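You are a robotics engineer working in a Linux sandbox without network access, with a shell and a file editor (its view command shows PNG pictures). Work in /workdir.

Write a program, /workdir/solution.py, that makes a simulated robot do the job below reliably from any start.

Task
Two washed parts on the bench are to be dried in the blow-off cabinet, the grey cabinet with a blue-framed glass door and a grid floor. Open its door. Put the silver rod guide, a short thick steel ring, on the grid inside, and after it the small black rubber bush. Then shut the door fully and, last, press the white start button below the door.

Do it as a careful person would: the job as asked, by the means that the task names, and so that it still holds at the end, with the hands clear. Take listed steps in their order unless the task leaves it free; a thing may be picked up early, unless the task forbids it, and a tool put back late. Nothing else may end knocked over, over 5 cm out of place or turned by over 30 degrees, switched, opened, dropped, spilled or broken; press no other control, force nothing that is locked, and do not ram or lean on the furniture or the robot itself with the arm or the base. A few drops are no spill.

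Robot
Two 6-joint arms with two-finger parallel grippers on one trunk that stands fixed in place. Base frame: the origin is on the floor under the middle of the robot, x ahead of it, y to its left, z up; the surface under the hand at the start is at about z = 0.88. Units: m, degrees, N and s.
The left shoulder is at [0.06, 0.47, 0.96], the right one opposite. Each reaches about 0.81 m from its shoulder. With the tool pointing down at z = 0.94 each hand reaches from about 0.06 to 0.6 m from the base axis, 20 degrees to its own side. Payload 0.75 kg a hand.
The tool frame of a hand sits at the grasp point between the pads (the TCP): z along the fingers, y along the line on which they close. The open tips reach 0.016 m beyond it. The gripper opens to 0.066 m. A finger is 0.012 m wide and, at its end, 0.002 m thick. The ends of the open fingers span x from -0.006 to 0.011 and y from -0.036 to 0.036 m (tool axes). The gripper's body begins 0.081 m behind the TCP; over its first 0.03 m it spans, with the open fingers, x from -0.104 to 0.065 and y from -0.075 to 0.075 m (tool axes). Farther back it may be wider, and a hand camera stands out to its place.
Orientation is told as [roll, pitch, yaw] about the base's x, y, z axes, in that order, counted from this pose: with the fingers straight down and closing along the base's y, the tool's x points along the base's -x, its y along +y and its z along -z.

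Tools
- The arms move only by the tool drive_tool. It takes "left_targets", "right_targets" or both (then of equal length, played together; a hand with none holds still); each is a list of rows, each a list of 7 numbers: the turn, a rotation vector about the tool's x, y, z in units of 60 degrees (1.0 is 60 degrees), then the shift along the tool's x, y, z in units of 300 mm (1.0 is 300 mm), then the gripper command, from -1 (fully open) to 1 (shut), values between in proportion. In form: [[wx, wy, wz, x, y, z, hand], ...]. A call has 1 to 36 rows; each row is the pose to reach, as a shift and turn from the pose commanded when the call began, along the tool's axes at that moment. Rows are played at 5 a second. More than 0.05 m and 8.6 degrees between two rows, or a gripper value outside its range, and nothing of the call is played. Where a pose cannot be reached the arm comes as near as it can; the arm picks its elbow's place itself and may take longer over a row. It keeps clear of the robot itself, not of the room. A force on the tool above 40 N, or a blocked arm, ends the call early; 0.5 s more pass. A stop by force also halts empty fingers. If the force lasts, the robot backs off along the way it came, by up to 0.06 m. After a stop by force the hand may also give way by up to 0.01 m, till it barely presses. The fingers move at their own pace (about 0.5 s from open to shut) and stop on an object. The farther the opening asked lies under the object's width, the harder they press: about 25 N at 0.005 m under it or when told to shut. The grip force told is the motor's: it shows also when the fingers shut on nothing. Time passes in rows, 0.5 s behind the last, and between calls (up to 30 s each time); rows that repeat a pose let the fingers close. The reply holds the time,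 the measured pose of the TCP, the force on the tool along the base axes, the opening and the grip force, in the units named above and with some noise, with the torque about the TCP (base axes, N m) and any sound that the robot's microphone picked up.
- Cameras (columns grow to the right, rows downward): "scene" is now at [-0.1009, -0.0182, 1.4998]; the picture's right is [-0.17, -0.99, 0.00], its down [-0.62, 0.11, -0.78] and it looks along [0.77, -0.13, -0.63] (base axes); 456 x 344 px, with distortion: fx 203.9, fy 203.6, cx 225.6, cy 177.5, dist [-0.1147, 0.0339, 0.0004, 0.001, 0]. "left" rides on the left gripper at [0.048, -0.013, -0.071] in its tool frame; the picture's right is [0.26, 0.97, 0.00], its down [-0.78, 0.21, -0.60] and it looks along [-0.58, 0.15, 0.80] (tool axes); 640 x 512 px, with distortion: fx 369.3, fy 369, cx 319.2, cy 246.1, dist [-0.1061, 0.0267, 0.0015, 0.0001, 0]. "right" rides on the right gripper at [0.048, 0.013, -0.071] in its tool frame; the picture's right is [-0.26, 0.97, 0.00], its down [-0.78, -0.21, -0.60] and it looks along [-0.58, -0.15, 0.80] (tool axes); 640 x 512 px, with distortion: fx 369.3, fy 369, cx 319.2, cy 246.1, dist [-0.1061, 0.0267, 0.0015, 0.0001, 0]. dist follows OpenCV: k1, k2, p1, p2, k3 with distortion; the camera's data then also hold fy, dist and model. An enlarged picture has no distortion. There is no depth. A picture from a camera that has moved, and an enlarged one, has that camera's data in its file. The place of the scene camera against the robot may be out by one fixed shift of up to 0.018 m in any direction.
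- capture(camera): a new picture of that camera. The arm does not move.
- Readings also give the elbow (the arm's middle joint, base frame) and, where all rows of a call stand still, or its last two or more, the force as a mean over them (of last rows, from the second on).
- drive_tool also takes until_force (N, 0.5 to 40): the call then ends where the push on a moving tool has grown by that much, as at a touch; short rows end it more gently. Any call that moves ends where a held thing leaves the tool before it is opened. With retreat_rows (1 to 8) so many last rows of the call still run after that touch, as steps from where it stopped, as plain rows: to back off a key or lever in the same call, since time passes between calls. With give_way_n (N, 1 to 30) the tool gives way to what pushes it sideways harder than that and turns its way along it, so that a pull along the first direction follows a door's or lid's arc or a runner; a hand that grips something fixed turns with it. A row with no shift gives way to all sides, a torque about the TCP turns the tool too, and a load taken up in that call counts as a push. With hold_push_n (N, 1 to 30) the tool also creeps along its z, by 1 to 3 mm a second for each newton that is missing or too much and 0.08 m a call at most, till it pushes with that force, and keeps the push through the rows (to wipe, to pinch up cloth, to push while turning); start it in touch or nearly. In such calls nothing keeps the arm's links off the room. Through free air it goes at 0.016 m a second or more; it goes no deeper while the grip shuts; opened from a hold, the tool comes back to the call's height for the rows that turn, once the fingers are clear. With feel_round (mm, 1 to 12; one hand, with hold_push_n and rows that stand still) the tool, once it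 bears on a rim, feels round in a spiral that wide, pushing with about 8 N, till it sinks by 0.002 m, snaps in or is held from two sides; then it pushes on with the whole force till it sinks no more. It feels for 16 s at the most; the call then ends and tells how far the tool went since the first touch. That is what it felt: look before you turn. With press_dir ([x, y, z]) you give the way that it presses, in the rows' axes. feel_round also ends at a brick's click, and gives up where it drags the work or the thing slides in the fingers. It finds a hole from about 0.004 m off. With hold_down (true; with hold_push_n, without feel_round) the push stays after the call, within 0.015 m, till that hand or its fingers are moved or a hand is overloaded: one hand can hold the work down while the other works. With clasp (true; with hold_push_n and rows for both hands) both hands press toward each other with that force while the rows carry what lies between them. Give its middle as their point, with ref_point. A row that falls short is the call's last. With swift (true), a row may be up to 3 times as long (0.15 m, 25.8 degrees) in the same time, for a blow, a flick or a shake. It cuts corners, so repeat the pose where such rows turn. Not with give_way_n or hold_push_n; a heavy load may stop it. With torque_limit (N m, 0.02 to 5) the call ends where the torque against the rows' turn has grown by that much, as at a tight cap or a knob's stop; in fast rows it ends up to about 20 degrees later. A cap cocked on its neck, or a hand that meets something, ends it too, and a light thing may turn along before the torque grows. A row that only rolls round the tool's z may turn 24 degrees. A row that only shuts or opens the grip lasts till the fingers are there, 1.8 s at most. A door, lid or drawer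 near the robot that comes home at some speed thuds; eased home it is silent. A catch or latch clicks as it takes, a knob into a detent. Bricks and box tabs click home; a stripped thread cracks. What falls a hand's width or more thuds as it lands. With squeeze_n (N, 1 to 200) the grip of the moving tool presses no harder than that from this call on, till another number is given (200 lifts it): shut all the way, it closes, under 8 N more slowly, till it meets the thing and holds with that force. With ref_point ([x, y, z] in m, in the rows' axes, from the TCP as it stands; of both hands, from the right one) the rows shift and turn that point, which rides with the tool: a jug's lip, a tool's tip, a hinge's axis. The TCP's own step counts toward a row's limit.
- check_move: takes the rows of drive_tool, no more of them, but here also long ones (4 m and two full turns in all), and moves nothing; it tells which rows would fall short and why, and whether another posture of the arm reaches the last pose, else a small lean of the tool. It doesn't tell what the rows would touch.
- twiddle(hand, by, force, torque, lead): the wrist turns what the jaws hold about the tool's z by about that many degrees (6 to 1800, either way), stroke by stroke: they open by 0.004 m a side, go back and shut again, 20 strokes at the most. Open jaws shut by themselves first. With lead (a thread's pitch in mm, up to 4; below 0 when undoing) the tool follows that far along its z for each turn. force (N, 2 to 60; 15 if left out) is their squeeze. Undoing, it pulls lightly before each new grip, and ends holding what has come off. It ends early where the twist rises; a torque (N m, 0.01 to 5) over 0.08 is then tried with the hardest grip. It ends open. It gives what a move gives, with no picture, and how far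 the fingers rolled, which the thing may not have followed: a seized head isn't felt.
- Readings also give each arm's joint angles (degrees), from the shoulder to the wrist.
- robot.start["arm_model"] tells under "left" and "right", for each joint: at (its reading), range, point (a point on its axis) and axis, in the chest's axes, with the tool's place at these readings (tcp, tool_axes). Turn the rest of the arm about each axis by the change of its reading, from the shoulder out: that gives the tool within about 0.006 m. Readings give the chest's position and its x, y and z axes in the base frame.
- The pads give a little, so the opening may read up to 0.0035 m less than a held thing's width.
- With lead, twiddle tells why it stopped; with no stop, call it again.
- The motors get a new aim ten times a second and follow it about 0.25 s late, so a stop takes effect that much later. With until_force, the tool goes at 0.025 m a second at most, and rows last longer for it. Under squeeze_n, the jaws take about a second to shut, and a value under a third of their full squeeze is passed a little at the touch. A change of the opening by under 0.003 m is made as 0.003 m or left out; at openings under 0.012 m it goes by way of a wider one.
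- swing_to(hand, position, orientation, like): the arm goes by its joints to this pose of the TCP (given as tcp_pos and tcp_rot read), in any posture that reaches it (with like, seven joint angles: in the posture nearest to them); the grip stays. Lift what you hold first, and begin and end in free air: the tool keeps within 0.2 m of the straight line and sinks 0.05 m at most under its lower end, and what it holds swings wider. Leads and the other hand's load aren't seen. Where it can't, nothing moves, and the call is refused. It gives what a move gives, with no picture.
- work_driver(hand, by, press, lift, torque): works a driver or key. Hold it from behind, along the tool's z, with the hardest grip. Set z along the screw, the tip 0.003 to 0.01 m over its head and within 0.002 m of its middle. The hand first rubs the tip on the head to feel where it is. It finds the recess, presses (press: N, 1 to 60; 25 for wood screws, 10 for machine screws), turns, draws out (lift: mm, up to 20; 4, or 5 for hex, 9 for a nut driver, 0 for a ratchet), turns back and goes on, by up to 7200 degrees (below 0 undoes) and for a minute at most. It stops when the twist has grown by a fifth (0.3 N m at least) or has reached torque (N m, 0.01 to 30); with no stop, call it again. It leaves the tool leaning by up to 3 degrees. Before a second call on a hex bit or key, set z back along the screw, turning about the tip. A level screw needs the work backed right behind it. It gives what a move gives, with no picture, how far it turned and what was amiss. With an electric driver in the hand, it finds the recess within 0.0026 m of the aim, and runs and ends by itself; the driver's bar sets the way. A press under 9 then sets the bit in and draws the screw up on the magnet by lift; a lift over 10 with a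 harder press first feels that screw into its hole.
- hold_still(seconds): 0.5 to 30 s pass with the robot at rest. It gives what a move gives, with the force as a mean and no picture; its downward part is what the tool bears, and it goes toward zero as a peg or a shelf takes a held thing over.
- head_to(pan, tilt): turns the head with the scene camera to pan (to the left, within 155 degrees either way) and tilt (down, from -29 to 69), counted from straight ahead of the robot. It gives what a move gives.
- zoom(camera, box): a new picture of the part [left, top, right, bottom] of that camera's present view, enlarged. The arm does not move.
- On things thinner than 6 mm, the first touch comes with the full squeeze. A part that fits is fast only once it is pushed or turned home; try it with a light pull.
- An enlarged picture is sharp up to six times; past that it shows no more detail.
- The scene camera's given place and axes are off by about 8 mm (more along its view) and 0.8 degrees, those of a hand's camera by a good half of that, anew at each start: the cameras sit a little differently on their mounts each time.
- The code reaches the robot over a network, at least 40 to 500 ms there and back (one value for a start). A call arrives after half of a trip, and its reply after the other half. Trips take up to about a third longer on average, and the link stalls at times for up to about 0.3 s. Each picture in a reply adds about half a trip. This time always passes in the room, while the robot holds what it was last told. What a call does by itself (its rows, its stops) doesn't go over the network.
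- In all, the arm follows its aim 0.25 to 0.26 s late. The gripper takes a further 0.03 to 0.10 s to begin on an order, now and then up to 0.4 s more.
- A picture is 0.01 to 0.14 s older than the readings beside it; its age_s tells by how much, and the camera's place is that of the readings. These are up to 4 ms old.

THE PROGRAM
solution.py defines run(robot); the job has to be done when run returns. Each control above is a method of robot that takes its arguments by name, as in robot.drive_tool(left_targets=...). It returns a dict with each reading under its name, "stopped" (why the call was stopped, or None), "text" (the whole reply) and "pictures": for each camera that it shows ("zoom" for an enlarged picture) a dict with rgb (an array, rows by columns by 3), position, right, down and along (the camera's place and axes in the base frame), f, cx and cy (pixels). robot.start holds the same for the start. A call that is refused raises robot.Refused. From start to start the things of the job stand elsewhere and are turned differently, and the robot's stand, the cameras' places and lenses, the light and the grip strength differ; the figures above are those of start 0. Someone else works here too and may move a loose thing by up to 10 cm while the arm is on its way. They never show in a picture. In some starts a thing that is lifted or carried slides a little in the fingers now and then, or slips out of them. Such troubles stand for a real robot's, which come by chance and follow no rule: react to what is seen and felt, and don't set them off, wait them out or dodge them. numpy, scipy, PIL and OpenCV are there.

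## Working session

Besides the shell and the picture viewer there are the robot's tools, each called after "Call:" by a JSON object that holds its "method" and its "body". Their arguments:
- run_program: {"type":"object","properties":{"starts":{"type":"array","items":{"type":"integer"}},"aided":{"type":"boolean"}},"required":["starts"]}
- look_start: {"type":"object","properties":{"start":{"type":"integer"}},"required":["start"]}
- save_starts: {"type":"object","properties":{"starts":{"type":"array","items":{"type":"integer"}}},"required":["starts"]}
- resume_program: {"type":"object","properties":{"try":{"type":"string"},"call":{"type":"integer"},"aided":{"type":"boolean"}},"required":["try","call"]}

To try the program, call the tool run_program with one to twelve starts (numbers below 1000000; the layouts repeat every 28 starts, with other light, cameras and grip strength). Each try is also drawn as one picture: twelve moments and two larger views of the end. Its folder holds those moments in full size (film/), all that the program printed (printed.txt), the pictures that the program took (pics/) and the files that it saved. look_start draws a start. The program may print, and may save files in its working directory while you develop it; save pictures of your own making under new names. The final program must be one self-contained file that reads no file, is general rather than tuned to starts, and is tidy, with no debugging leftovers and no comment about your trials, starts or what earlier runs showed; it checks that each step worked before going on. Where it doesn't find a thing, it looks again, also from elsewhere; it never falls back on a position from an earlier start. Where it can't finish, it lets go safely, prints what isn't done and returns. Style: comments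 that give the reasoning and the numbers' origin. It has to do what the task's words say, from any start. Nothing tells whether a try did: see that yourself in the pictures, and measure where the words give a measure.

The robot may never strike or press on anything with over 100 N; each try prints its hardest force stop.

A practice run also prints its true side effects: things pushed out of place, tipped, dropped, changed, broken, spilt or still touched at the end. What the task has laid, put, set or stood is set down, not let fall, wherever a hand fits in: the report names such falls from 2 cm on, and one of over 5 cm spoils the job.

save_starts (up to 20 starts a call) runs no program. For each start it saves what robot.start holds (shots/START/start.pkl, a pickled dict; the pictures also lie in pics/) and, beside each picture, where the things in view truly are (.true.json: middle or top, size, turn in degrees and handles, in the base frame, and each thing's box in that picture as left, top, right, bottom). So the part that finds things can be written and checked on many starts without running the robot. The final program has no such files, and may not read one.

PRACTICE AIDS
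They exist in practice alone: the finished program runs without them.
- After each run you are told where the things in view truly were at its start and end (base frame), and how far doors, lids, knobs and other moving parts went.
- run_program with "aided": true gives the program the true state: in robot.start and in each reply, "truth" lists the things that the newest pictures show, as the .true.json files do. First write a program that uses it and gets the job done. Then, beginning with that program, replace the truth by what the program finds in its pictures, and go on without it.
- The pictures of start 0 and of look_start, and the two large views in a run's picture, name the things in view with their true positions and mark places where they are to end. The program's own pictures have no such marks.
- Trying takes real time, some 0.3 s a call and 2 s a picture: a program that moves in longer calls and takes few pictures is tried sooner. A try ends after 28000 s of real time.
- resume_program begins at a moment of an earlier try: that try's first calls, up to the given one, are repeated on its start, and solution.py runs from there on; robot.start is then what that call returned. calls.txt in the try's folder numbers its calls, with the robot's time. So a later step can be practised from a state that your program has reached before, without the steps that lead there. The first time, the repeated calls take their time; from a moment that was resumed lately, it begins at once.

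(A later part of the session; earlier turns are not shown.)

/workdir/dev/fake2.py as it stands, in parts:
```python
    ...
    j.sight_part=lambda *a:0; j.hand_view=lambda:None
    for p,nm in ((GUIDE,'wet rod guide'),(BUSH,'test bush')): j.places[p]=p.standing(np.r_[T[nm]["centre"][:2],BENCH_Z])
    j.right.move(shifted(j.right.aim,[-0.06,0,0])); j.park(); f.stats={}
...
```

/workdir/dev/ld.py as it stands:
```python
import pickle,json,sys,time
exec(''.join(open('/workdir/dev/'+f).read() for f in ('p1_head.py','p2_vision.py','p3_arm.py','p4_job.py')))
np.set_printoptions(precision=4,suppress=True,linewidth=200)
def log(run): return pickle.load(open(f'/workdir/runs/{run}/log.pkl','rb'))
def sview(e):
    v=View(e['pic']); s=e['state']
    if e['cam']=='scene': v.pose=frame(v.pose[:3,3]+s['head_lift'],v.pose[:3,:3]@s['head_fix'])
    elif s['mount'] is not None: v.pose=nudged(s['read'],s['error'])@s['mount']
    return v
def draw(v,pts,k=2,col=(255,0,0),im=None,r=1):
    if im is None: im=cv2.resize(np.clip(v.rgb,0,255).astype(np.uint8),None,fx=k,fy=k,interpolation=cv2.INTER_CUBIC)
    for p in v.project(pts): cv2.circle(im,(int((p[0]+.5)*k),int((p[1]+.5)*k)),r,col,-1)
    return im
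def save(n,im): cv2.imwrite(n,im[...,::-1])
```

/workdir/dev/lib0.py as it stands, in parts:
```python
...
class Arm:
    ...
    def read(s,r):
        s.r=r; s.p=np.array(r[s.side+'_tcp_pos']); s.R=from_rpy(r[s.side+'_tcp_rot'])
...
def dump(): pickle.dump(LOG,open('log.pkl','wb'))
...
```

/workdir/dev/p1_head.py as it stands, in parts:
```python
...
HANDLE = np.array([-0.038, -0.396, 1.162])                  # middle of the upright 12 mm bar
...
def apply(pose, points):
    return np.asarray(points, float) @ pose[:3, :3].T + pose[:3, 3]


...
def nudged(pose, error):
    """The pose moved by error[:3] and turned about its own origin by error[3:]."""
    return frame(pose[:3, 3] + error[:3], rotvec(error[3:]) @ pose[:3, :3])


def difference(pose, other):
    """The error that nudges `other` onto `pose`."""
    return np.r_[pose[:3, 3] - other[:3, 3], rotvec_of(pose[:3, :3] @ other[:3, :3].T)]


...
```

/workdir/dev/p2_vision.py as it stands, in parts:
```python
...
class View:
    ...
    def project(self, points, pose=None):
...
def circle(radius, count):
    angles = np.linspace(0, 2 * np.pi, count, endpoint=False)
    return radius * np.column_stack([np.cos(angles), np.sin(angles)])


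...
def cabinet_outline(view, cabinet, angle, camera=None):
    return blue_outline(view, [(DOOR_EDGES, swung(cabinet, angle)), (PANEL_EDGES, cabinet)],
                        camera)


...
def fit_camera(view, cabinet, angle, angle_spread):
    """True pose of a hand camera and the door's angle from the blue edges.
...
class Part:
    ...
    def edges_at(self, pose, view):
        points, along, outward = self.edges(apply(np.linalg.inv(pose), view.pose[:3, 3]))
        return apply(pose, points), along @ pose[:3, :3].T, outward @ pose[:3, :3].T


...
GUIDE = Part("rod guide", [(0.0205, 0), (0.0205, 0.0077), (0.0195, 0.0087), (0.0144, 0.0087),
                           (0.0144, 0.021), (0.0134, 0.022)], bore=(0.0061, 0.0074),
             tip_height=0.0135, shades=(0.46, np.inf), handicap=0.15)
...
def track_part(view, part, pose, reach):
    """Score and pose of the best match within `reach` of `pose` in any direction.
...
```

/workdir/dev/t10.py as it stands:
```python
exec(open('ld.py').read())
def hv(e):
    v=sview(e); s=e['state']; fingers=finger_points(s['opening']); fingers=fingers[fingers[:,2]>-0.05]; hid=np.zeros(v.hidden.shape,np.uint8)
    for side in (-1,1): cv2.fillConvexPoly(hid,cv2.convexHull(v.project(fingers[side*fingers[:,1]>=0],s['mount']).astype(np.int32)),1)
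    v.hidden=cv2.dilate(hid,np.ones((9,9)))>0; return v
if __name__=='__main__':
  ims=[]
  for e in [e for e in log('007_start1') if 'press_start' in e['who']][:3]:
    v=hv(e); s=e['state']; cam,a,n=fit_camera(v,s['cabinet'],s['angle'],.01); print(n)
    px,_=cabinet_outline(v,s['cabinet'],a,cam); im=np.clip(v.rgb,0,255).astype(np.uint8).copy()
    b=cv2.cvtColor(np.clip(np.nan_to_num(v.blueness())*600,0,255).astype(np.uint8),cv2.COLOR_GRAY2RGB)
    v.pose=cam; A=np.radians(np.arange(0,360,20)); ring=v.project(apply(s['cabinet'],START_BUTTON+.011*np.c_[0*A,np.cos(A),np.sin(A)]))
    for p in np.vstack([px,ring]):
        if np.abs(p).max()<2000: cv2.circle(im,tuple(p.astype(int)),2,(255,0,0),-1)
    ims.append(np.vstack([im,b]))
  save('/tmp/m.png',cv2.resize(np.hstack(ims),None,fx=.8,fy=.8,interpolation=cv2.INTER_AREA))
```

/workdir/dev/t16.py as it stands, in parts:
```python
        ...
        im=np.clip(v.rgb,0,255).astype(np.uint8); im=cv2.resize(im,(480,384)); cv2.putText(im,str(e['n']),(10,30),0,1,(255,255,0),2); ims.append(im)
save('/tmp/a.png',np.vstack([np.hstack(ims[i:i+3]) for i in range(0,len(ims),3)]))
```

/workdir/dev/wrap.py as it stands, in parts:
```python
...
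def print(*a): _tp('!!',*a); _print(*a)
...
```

```bash
cd /workdir/runs && cut -c1-200 010_start51/trace.txt | sed -n '1,75p'; echo; sed -n '/travel<press_start/,$p' 010_start59/trace.txt | cut -c1-190
```

```text
   > fit_cabinet [0.489  0.1526] yaw -0.52 true [0.475, 0.158, 1.004] share 0.92
   > fit_mount [ 2.2 -3.9  7.2] [-0.3 -0.2  0.4] share 0.97
#3 3.6 move r4 p[ 0.243 -0.47   1.157] lag [ 3  0 -1] 0.2 F[ 9 -1  9] o66.0 g0 J[  0 -29  98   0 112   0]  
#4 4.8 grip<pull_handle r3 p[ 0.243 -0.47   1.157] lag [ 3  0 -1] 0.3 F[ 8 -2  6] o66.0 g0 J[  0 -29  98   0 112   0]  
#5 8.6 travel<pull_handle r15 p[ 0.341 -0.278  1.229] lag [ 0  3 -4] 1.0 F[4 8 8] o66.0 g0 J[ 50 -33 107 -34  53  37]  
   > fit_camera [ -7.9  -3.4 -19.7] [-1.2 -4.4 -0.3] angle -0.0 n 44/56
#7 10.6 move<pull_handle r4 p[ 0.394 -0.26   1.222] lag [-4  0 -3] 0.5 F[-9 -4 -9] o66.0 g0 J[ 40 -23 100 -22  49  28]  
   > fit_camera [-19.8  -7.6 -12.4] [-1.6  0.5  0.8] angle -0.0 n 37/56
#9 13.5 move<settle<pull_handle r9 p[ 0.455 -0.237  1.195] lag [-13  -2  10] 2.3 F[-32 -12   7] o44.9 g0 J[ 37 -14 100 -28  35  35]  
#10 14.4 move<settle<pull_handle r2 p[ 0.454 -0.238  1.195] lag [-24  -4  18] 3.2 F[-7 -3 -2] o45.1 g0 J[ 37 -14 100 -28  35  36] STOP stopped in row 2 (right hand): the force on the tool passed its l
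#11 15.8 grip<pull_handle r3 p[ 0.453 -0.235  1.195] lag [-1  2  0] 0.5 F[-4  4  0] o10.3 g33 J[ 38 -14 100 -27  35  36]  
#12 18.2 move<pull_handle r9 p[ 0.436 -0.234  1.191] lag [ 8 -5  7] 2.8 F[21  6 11] o7.5 g33 J[ 42 -16 104 -40  37  48]  
#13 21.8 move<pull_handle r19 p[ 0.257 -0.166  1.19 ] lag [ 43 -60   6] 3.2 F[-6  3  6] o7.7 g33 J[ 85 -16 103 -62  78  86] STOP stopped in row 16 (right hand): the force on the tool passed its limit 
#14 23.1 grip<pull_handle r3 p[ 0.26  -0.166  1.19 ] lag [2 0 0] 0.4 F[-1  4  4] o35.7 g0 J[ 85 -16 103 -62  78  85]  
#15 24.9 move<pull_handle r6 p[ 0.2   -0.174  1.216] lag [ 3  3 -7] 1.5 F[ 1  2 -7] o35.7 g0 J[ 98 -17  99 -63  92  86]  
   > fit_door 29.43 share 0.92 true 29.6
#18 27.6 grip<pull_handle r3 p[ 0.199 -0.174  1.217] lag [ 3  3 -6] 1.3 F[ 0  4 -4] o65.7 g0 J[ 98 -17  99 -63  92  86]  
#19 28.7 travel<pull_handle r3 p[ 0.168 -0.185  1.239] lag [ 1  3 -7] 1.3 F[ 2  2 -8] o65.7 g0 J[105 -18  96 -64  98  80]  
   > fit_camera [-1.6  4.9 -4.9] [-2.7 -1.   0.3] angle 30.5 n 70/91
#21 30.5 move<pull_handle r3 p[ 0.196 -0.181  1.207] lag [ 2  3 -2] 1.3 F[-4 11  7] o65.7 g0 J[ 98 -20 102 -62  89  83]  
   > fit_camera [-1.4  5.  -5.7] [-2.6 -1.3  0.2] angle 30.8 n 74/98
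#23 33.2 move<settle<pull_handle r7 p[ 0.256 -0.174  1.182] lag [ 2 -3  5] 0.8 F[-3 -1  4] o44.7 g0 J[ 85 -19 107 -60  75  82]  
#24 34.1 move<settle<pull_handle r2 p[ 0.255 -0.172  1.177] lag [ 4 -4  4] 0.5 F[1 1 6] o44.7 g0 J[ 85 -19 107 -60  75  83]  
#25 35.5 grip<pull_handle r3 p[ 0.254 -0.169  1.176] lag [ 3 -1  4] 0.8 F[3 0 4] o8.7 g33 J[ 85 -19 107 -60  74  83]  
#26 37.9 move<pull_handle r9 p[ 0.226 -0.147  1.177] lag [ 5 -3 -1] 0.6 F[ 7 -8 -9] o8.6 g33 J[ 91 -14 103 -61  81  87]  
#27 40.4 move<pull_handle r10 p[ 0.199 -0.123  1.177] lag [ 3 -4 -1] 0.3 F[  4 -12  -8] o8.6 g33 J[ 96  -8  97 -61  87  90]  
#28 41.8 grip<pull_handle r3 p[ 0.198 -0.122  1.177] lag [ 3 -4  0] 0.4 F[  3 -10  -7] o35.6 g0 J[ 96  -8  96 -61  87  90]  
#29 43.5 move<pull_handle r6 p[ 0.138 -0.131  1.21 ] lag [ 3 -3  0] 0.4 F[  5 -12  -9] o35.6 g0 J[107  -7  89 -62  99  90]  
   > fit_door 39.46 share 0.85 true 39.8
#32 46.2 grip<push_open r3 p[ 0.138 -0.131  1.211] lag [ 3 -3  0] 0.6 F[ 4 -8 -6] o0.0 g26 J[107  -7  89 -62  99  90]  
#33 48.6 travel<push_open r9 p[ 0.149 -0.232  1.178] lag [2 0 1] 0.4 F[-5  6  8] o0.0 g26 J[ 98 -47 121 -42  67  53]  
#34 53.6 travel<push_open r22 p[ 0.287 -0.205  1.176] lag [ 2 -4  0] 0.4 F[-6 -6 -6] o0.0 g26 J[ 25 -28 116  59  60 -70]  
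#35 61.4 move<push_open r36 p[0.107 0.082 1.175] lag [ 4 -5 -1] 0.7 F[  0 -14  -7] o0.0 g26 J[86  3 86 -5 27  7]  
#36 62.3 move<push_open r2 p[0.106 0.099 1.175] lag [ 4 -4 -1] 0.7 F[ -1 -15  -8] o0.0 g26 J[86  6 82 -5 28  7]  
#37 64.3 move<push_open r7 p[0.105 0.134 1.175] lag [ 4 -3 -1] 0.6 F[  0 -17  -9] o0.0 g26 J[86 13 72 -4 30  6]  
#38 65.7 move<push_open r4 p[0.1   0.071 1.162] lag [  3   4 -13] 1.9 F[ 2 17  6] o0.0 g26 J[86  1 90 -5 26  6]  
#39 71.7 travel<park<push_open r27 p[ 0.33  -0.476  1.1  ] lag [ 2 -1 -1] 0.9 F[-7  2 -6] o0.0 g26 J[ -5 -29 111   5  79  -5]  
#40 swing_to {'hand': 'right', 'position': [0.32729546722903385, -0.47490718176056335, 1.101631840196366], 'orientation': [2.765446160835297, -18.717045937200307, -1.0693570890390907], 'like': [-4.8, 
   > fit_door 91.01 share 0.89 true 91.0
   > search_part rubber bush rel [-0.0874 -0.4012  0.895 ] up 1.00 off [-2.4 -1.2  0. ] tilt 0 score 0.68
   > search_part rod guide rel [-0.0161 -0.4845  0.891 ] up 1.00 off [-3.1 -0.5  0. ] tilt 0 score 0.65
#47 81.8 travel<pick r14 p[ 0.404 -0.346  0.956] lag [-3 -1 -5] 1.0 F[-11  -4   1] o66.0 g0 J[ 27 -15 140 -57  16  72]  
   > track_part rod guide rel [-0.0225 -0.477   0.8871] up 1.00 off [-9.5  7.  -3.9] tilt 0 score 0.71
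#49 84.1 move<settle<pick r5 p[ 0.427 -0.335  0.927] lag [-4 -2 -4] 0.7 F[-10  -3   2] o54.0 g0 J[ 27  -6 139 -84  14 100]  
#50 85.1 move<settle<pick r2 p[ 0.431 -0.332  0.93 ] lag [-4 -2 -5] 0.6 F[-9 -5  0] o54.0 g0 J[ 27  -6 137 -80  14  96]  
   > track_part rod guide rel [-0.0161 -0.483   0.8913] up 1.00 off [-3.1  1.   0.3] tilt 0 score 0.66
#52 86.6 move<settle<pick r4 p[ 0.453 -0.33   0.903] lag [-4 -1 -5] 0.6 F[-11  -2   3] o54.0 g0 J[  25    2  135 -105   13  120]  
#53 87.6 move<settle<pick r2 p[ 0.458 -0.328  0.907] lag [-4 -1 -5] 0.7 F[-9 -3  1] o54.0 g0 J[ 25   2 134 -99  12 114]  
   > track_part rod guide rel [-0.0089 -0.4808  0.8896] up 1.00 off [ 4.1  3.2 -1.4] tilt 0 score 0.42
#55 88.7 move<settle<pick r2 p[ 0.461 -0.326  0.901] lag [-4 -1 -5] 0.8 F[-9 -5  3] o54.0 g0 J[  25    4  133 -104   12  119]  
#56 89.7 move<settle<pick r2 p[ 0.464 -0.326  0.905] lag [-4 -2 -7] 0.8 F[-9 -3  1] o54.0 g0 J[ 25   4 132 -99  12 114]  
#57 90.7 move<settle<pick r2 p[ 0.465 -0.325  0.906] lag [-4 -2 -8] 1.1 F[-8 -3  1] o54.0 g0 J[ 25   4 132 -96  12 112]  
#58 92.2 grip<pick r3 p[ 0.465 -0.324  0.906] lag [-4 -2 -8] 1.3 F[-7 -2  0] o0.0 g26 J[ 25   4 132 -94  12 109]  
!! Trying again: the fingers shut to 0 mm, not on the rod guide.
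#59 95.4 move<retrace<back_off r13 p[ 0.425 -0.336  0.928] lag [  0   0 -11] 1.6 F[12  4 -4] o0.0 g26 J[ 27  -7 138 -76  13  92]  
#60 99.2 travel<park<find_part r16 p[ 0.329 -0.462  1.087] lag [  1   1 -10] 1.8 F[ 1  2 -6] o0.0 g25 J[  0 -28 113   2  78   0]  
   > search_part rod guide rel [-0.0641 -0.4909  0.891 ] up 1.00 off [-3.1  0.1  0. ] tilt 0 score 0.61
#63 104.0 travel<pick r11 p[ 0.364 -0.334  0.961] lag [ 0 -1  1] 0.5 F[0 0 5] o65.5 g0 J[ 37 -20 142 -50  29  75]  
   > track_part rod guide rel [-0.0727 -0.4976  0.8935] up 1.00 off [-11.7  -6.6   2.5] tilt 0 score 0.72
#65 106.1 move<settle<pick r4 p[ 0.383 -0.338  0.935] lag [-1  0  0] 0.4 F[-1  2  6] o53.5 g0 J[ 33 -14 142 -59  22  82]  
   > track_part rod guide rel [-0.0632 -0.4893  0.8899] up 1.00 off [-2.2  1.7 -1.1] tilt 0 score 0.68
#67 107.9 move<settle<pick r5 p[ 0.406 -0.337  0.904] lag [-4 -2 -4] 1.0 F[-9 -3  3] o53.5 g0 J[ 30  -5 140 -75  18  97]  
#68 108.8 move<settle<pick r2 p[ 0.409 -0.334  0.908] lag [-4 -1 -5] 1.0 F[-8 -6  0] o53.5 g0 J[ 30  -5 139 -72  18  94]  
   > track_part rod guide rel [-0.063  -0.4898  0.8899] up 1.00 off [-2.   1.2 -1.1] tilt 0 score 0.52
#70 110.4 grip<pick r3 p[ 0.411 -0.335  0.909] lag [-3 -1 -4] 0.6 F[-6 -4  3] o28.1 g32 J[ 30  -5 139 -73  18  95]  
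#71 112.3 move<pick r7 p[ 0.393 -0.338  0.952] lag [ -3  -3 -14] 2.1 F[  2  -1 -10] o28.1 g34 J[ 32 -14 137 -46  26  68]  
#72 115.0 travel<place r10 p[ 0.398 -0.12   1.041] lag [ 0 -3 -8] 1.0 F[ -7 -11  -5] o28.1 g33 J[ 54   2 103 -30  39  48]  
   > fit_camera [10.4 -5.4  0.1] [-1.2  0.1  2. ] angle 91.0 n 94/126
#74 118.9 move<place r14 p[ 0.555 -0.066  1.06 ] lag [ -2   0 -13] 1.7 F[-16 -13  -7] o28.1 g33 J[40 30 58 -2 48  5]  
#75 120.4 move<lower<place r5 p[ 0.556 -0.065  1.04 ] lag [-1  1 -7] 0.9 F[5 3 8] o28.1 g33 J[40 30 62 -3 43  5]  
#76 121.6 move<lower<place r3 p[ 0.558 -0.065  1.039] lag [ 0  1 -4] 0.3 F[10  9 12] o27.9 g32 J[40 30 63 -3 42  5]  
#77 122.8 move<lower<place r3 p[ 0.558 -0.064  1.038] lag [0 2 0] 0.4 F[10  9 14] o27.9 g33 J[40 29 64 -3 41  5]  
#78 123.7 move<lower<place r2 p[ 0.558 -0.064  1.038] lag [1 2 3] 0.5 F[10  9 15] o27.9 g33 J[40 29 64 -3 41  5]  
#79 125.9 grip<let_go<place r3 p[ 0.558 -0.064  1.038] lag [0 2 3] 0.6 F[-7 -5 -3] o45.9 g0 J[40 29 64 -2 41  5]  
#80 127.1 move<let_go<place r3 p[ 0.557 -0.067  1.059] lag [ -1  -1 -12] 1.1 F[-17 -14  -6] o45.9 g0 J[40 29 59 -3 47  5]  

#106 205.8 travel<press_start r29 p[0.312 0.057 0.963] lag [ 2 -3 -6] 1.4 F[ -3 -20   0] o65.9 g0 J[ 80  36  73 -63  64  97]  
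   > fit_camera [-1.4 -8.7 -4.4] [-1.7  1.6 -2.7] angle -0.1 n 112/142
#108 208.2 move<settle<press_start r6 p[0.347 0.058 0.933] lag [1 0 0] 0.3 F[0 4 5] o65.9 g0 J[ 76  38  75 -66  57 100]  
   > fit_camera [-0.4 -9.3 -4.7] [-1.5  0.8 -2.5] angle -0.1 n 82/111
#110 210.4 grip<press_start r3 p[0.347 0.057 0.931] lag [ 1  0 -2] 0.4 F[1 5 5] o0.0 g19 J[ 76  38  75 -66  57 100]  
#111 211.7 move<settle<press_start r4 p[0.376 0.055 0.924] lag [ 0 -3 -4] 0.9 F[ -8 -19   1] o0.0 g20 J[ 73  40  73 -65  55  97]  
#112 212.7 move<settle<press_start r2 p[0.376 0.059 0.927] lag [ 1 -2 -5] 0.7 F[ -7 -21   1] o0.0 g20 J[ 73  41  72 -64  55  96]  
#113 213.9 move<press_start r3 p[0.381 0.058 0.927] lag [-1 -3 -4] 0.8 F[ -7 -20   2] o0.0 g19 J[ 72  41  71 -64  55  96]  
#114 214.9 move<press_start r2 p[0.384 0.058 0.927] lag [ 0 -3 -5] 0.8 F[ -6 -14   1] o0.0 g20 J[ 72  41  71 -64  54  95]  
#115 215.9 move<press_start r2 p[0.385 0.059 0.927] lag [-3 -3 -5] 0.8 F[-10 -20   2] o0.0 g20 J[ 72  41  70 -64  54  95]  
#116 216.8 move<press_start r2 p[0.386 0.06  0.927] lag [-5 -2 -5] 0.8 F[-11 -22   3] o0.0 g20 J[ 72  41  70 -64  54  95]  
#117 217.8 move<press_start r2 p[0.388 0.061 0.926] lag [-6  0 -6] 0.8 F[-11 -23   3] o0.0 g20 J[ 72  42  70 -64  54  94]  {'heard': 'click'}
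#118 219.4 move<press_start r5 p[0.337 0.058 0.949] lag [  1   1 -28] 2.6 F[ 5 12 -7] o0.0 g20 J[ 77  38  72 -62  60  94]  
#119 225.9 travel<park<press_start r29 p[ 0.249 -0.459  1.099] lag [ 0  2 -1] 0.4 F[6 0 3] o0.0 g20 J[  2 -45 121   2  84  -1]  
   > started True
!! Done: both parts are on the grid, the door is shut and the cabinet has started.
```

```bash
cd /workdir/dev && cat > t22.py <<'EOF'
exec(open('t10.py').read().split("if __name__")[0])
L=log('010_start51'); ims=[]
for e in L:
    if e['n'] in (6,8):
        v=hv(e); s=e['state']; v.pose=nudged(s['read'],s['error']*[1,1,0,0,0,0])@s['mount']
        cam,a,n,m=fit_camera(v,s['cabinet'],s['angle'],.01); px,_=cabinet_outline(v,s['cabinet'],a,cam); im=np.clip(v.rgb,0,255).astype(np.uint8).copy()
        for p in px:
            if np.abs(p).max()<2000: cv2.circle(im,tuple(p.astype(int)),2,(255,0,0),-1)
        for p in v.project(apply(s['cabinet'],HANDLE+np.outer(np.linspace(-.06,.06,13),[0,0,1])),cam): cv2.circle(im,tuple(p.astype(int)),2,(0,255,0),-1)
        ims.append(im)
    if e['n'] in (51,54,69,66):
        v=hv(e); s=e['state']; sc,p=track_part(v,GUIDE,s['places']['rod guide'],.015); im=draw(v,GUIDE.edges_at(p,v)[0],k=1); ims.append(im); print(e['n'],e['truth']['wet rod guide'])
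save('/tmp/a.png',np.vstack([np.hstack(ims[i:i+3]) for i in range(0,len(ims),3)]))
EOF
python t22.py
```

```text
51 {'name': 'wet rod guide', 'centre': [0.462, -0.326, 0.891], 'size': [0.041, 0.041, 0.022], 'yaw': 7.0, 'tilt': 0, 'foot_top_z': [0.88, 0.902]}
54 {'name': 'wet rod guide', 'centre': [0.462, -0.326, 0.891], 'size': [0.041, 0.041, 0.022], 'yaw': 7.0, 'tilt': 0, 'foot_top_z': [0.88, 0.902]}
66 {'name': 'wet rod guide', 'centre': [0.414, -0.333, 0.891], 'size': [0.041, 0.041, 0.022], 'yaw': 98.0, 'tilt': 0, 'foot_top_z': [0.88, 0.902]}
69 {'name': 'wet rod guide', 'centre': [0.414, -0.333, 0.891], 'size': [0.041, 0.041, 0.022], 'yaw': 98.0, 'tilt': 0, 'foot_top_z': [0.88, 0.902]}
```

View /tmp/a.png

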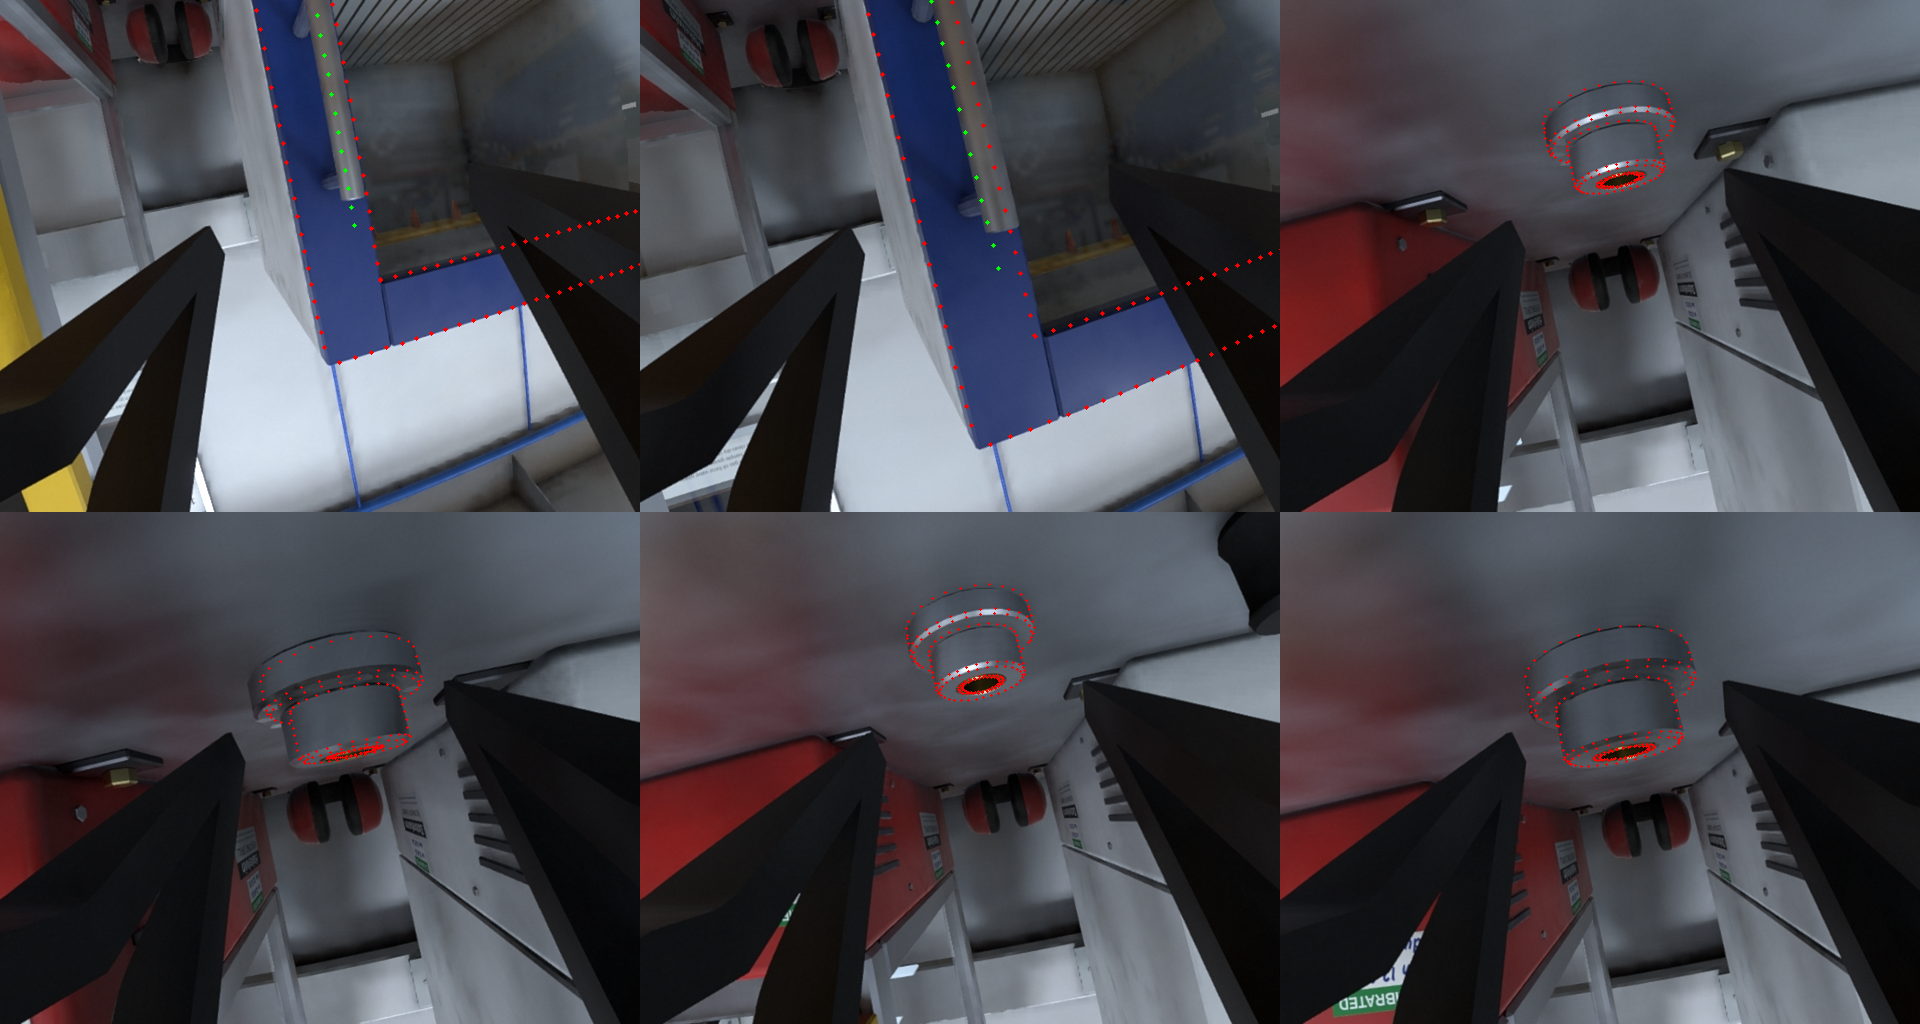

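```bash
cd /workdir/dev && cat > t23.py <<'EOF'
exec(open('t10.py').read().split("if __name__")[0])
import glob,os
runs=[os.path.basename(r) for r in sorted(glob.glob('/workdir/runs/0*')) if os.path.exists(r+'/log.pkl')][3:]
D=[]
for run in runs:
    try: L=log(run)
    except Exception as e: continue
    E=[e for e in L if 'pull_handle' in e['who'] and e['cam']=='right'][:2]; P=[e for e in L if e['who'].endswith('sight_cabinet<place')][:1]
    if len(E)==2 and E[0]['state']['mount'] is not None: D.append((run,E,P))
pickle.dump(D,open('/tmp/handle.pkl','wb')); print(len(D))
EOF
python t23.py; cat > t24.py <<'EOF'
exec(open('t10.py').read().split("if __name__")[0])
D=pickle.load(open('/tmp/handle.pkl','rb')); FULL=DOOR_EDGES.copy()
def go(e):
    v=hv(e); s=e['state']; v.pose=s['read']@s['mount']
    cam,a,n,m=fit_camera(v,s['cabinet'],s['angle'],.01); d=difference(cam@np.linalg.inv(s['mount']),s['read']); return f"{(d[:3]*1000).round().astype(int)} {d[3:].round().astype(int)} {n}/{m}"
for run,E,P in D:
    DOOR_EDGES=FULL; a=[go(e) for e in E]
    p=FULL[0]; DOOR_EDGES=FULL[:,~((np.abs(p[:,1]+.373)<.001)&(p[:,2]<1.235))]; b=[go(e) for e in E]
    print(run[4:],'|',*a,'||',*b)
EOF
python t24.py
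```

```text
19
start1 | [ -8  -1 -10] [-3  0  1] 49/56 [-1  3 -4] [-3  1  0] 42/48 || [-18  -2 -12] [-3  1  0] 41/48 [-24   2 -23] [-3  1  0] 38/42
start3 | [-14 -22 -13] [-1  2 -3] 31/48 [-15 -24  -9] [-1  3 -3] 43/48 || [-15 -22 -13] [-1  1 -3] 29/35 [-13 -23 -12] [-1  2 -3] 31/36
start6 | [-19  15 -13] [0 1 2] 55/72 [-10  21  -5] [ 1  1 -1] 39/44 || [-28  18 -13] [0 1 1] 44/59 [-30  22 -25] [ 1 -1 -1] 34/38
start7 | [ 2 12 -9] [-2 -3  2] 53/56 [10 14  2] [-2 -1  1] 43/49 || [-6 10 -2] [-2  0  2] 41/49 [-15  12 -11] [-2  0  2] 40/45
start32 | [-20 -10 -13] [ 1 -2 -1] 47/51 [-13 -10  -1] [ 0  0 -1] 42/48 || [-29 -12  -8] [ 0  0 -1] 38/41 [-13 -10  -1] [ 0  0 -1] 31/37
start33 | [-25 -14  -5] [-1 -3  1] 52/54 [-15 -11   3] [-1 -2  0] 42/48 || [-29 -15   0] [-1 -1  1] 41/44 [-16 -11   3] [-1 -2  0] 31/37
start38 | [-22 -10  -2] [-3 -2 -1] 48/52 [-15  -7   0] [-4 -1 -1] 44/49 || [-31 -12  -1] [-3 -1  0] 36/39 [-15  -7   0] [-4 -1 -1] 32/37
start41 | [-13  12 -21] [ 2 -2  1] 56/61 [-5 12 -4] [2 1 0] 42/47 || [-15  13 -22] [ 1 -2  0] 44/47 [-21  10 -15] [2 1 1] 35/39
start44 | [-13  -4 -21] [ 1  3 -2] 53/56 [ -5  -1 -13] [ 2  5 -3] 42/48 || [-20  -3 -21] [ 1  4 -2] 41/44 [-22  -2 -31] [ 2  2 -3] 36/40
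start51 | [-15  -4 -12] [-1 -1  0] 42/57 [-22 -10 -20] [-2 -1  1] 34/57 || [-20  -6 -10] [-1  0  0] 38/44 [-22 -10 -20] [-2  0  1] 34/43
start28 | [  0 -14  -3] [ 0 -1 -1] 37/48 [11 -8  2] [ 0 -1 -1] 43/49 || [ -1 -15  -2] [ 0 -1 -1] 34/36 [-15 -11 -12] [ 0  0 -1] 40/44
start30 | [  2 -24 -12] [-2  0 -2] 33/48 [  0 -28 -13] [-2  1 -1] 44/50 || [  2 -24 -12] [-2  0 -2] 31/35 [-20 -30 -26] [-2  1 -1] 36/42
start34 | [-24  -5 -13] [ 1  0 -1] 56/56 [-16  -6  -5] [ 1  1 -1] 41/46 || [-26  -5 -15] [ 1  0 -1] 42/42 [-15  -7  -6] [1 1 0] 31/35
start41 | [-13  13 -19] [ 1 -2  0] 59/62 [-6 12 -4] [2 2 1] 42/47 || [-14  13 -23] [ 1 -2  0] 45/49 [-24  10 -17] [2 1 1] 36/40
start51 | [ -8  -3 -20] [-1 -4  0] 44/56 [  0  -4 -26] [-1 -8  0] 36/52 || [-19  -5  -9] [-1  0  0] 38/44 [-19  -7 -13] [-2  0  1] 38/42
start55 | [-10  -6 -17] [ 2 -2 -1] 52/52 [-1 -7 -2] [1 1 0] 41/46 || [-15  -6 -10] [ 2  1 -1] 40/40 [-1 -7 -3] [1 1 0] 31/35
start58 | [  0  -9 -20] [-2 -1 -2] 41/50 [  6  -9 -10] [-2  1 -1] 42/47 || [ -8 -11 -15] [-2  2 -2] 35/38 [-14 -11 -21] [-2  2 -1] 36/40
start59 | [-13  -7 -21] [ 0  1 -2] 51/54 [ -8  -7 -10] [-1  3 -1] 41/46 || [-20  -8 -17] [-1  3 -2] 42/42 [-23  -7 -24] [-1  2 -2] 34/39
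start72 | [-15  -9 -18] [ 1  4 -2] 51/61 [ -7  -6 -13] [ 2  5 -3] 43/48 || [-21  -8 -23] [ 1  3 -2] 41/50 [ -5  -6 -16] [ 2  3 -3] 31/36
```

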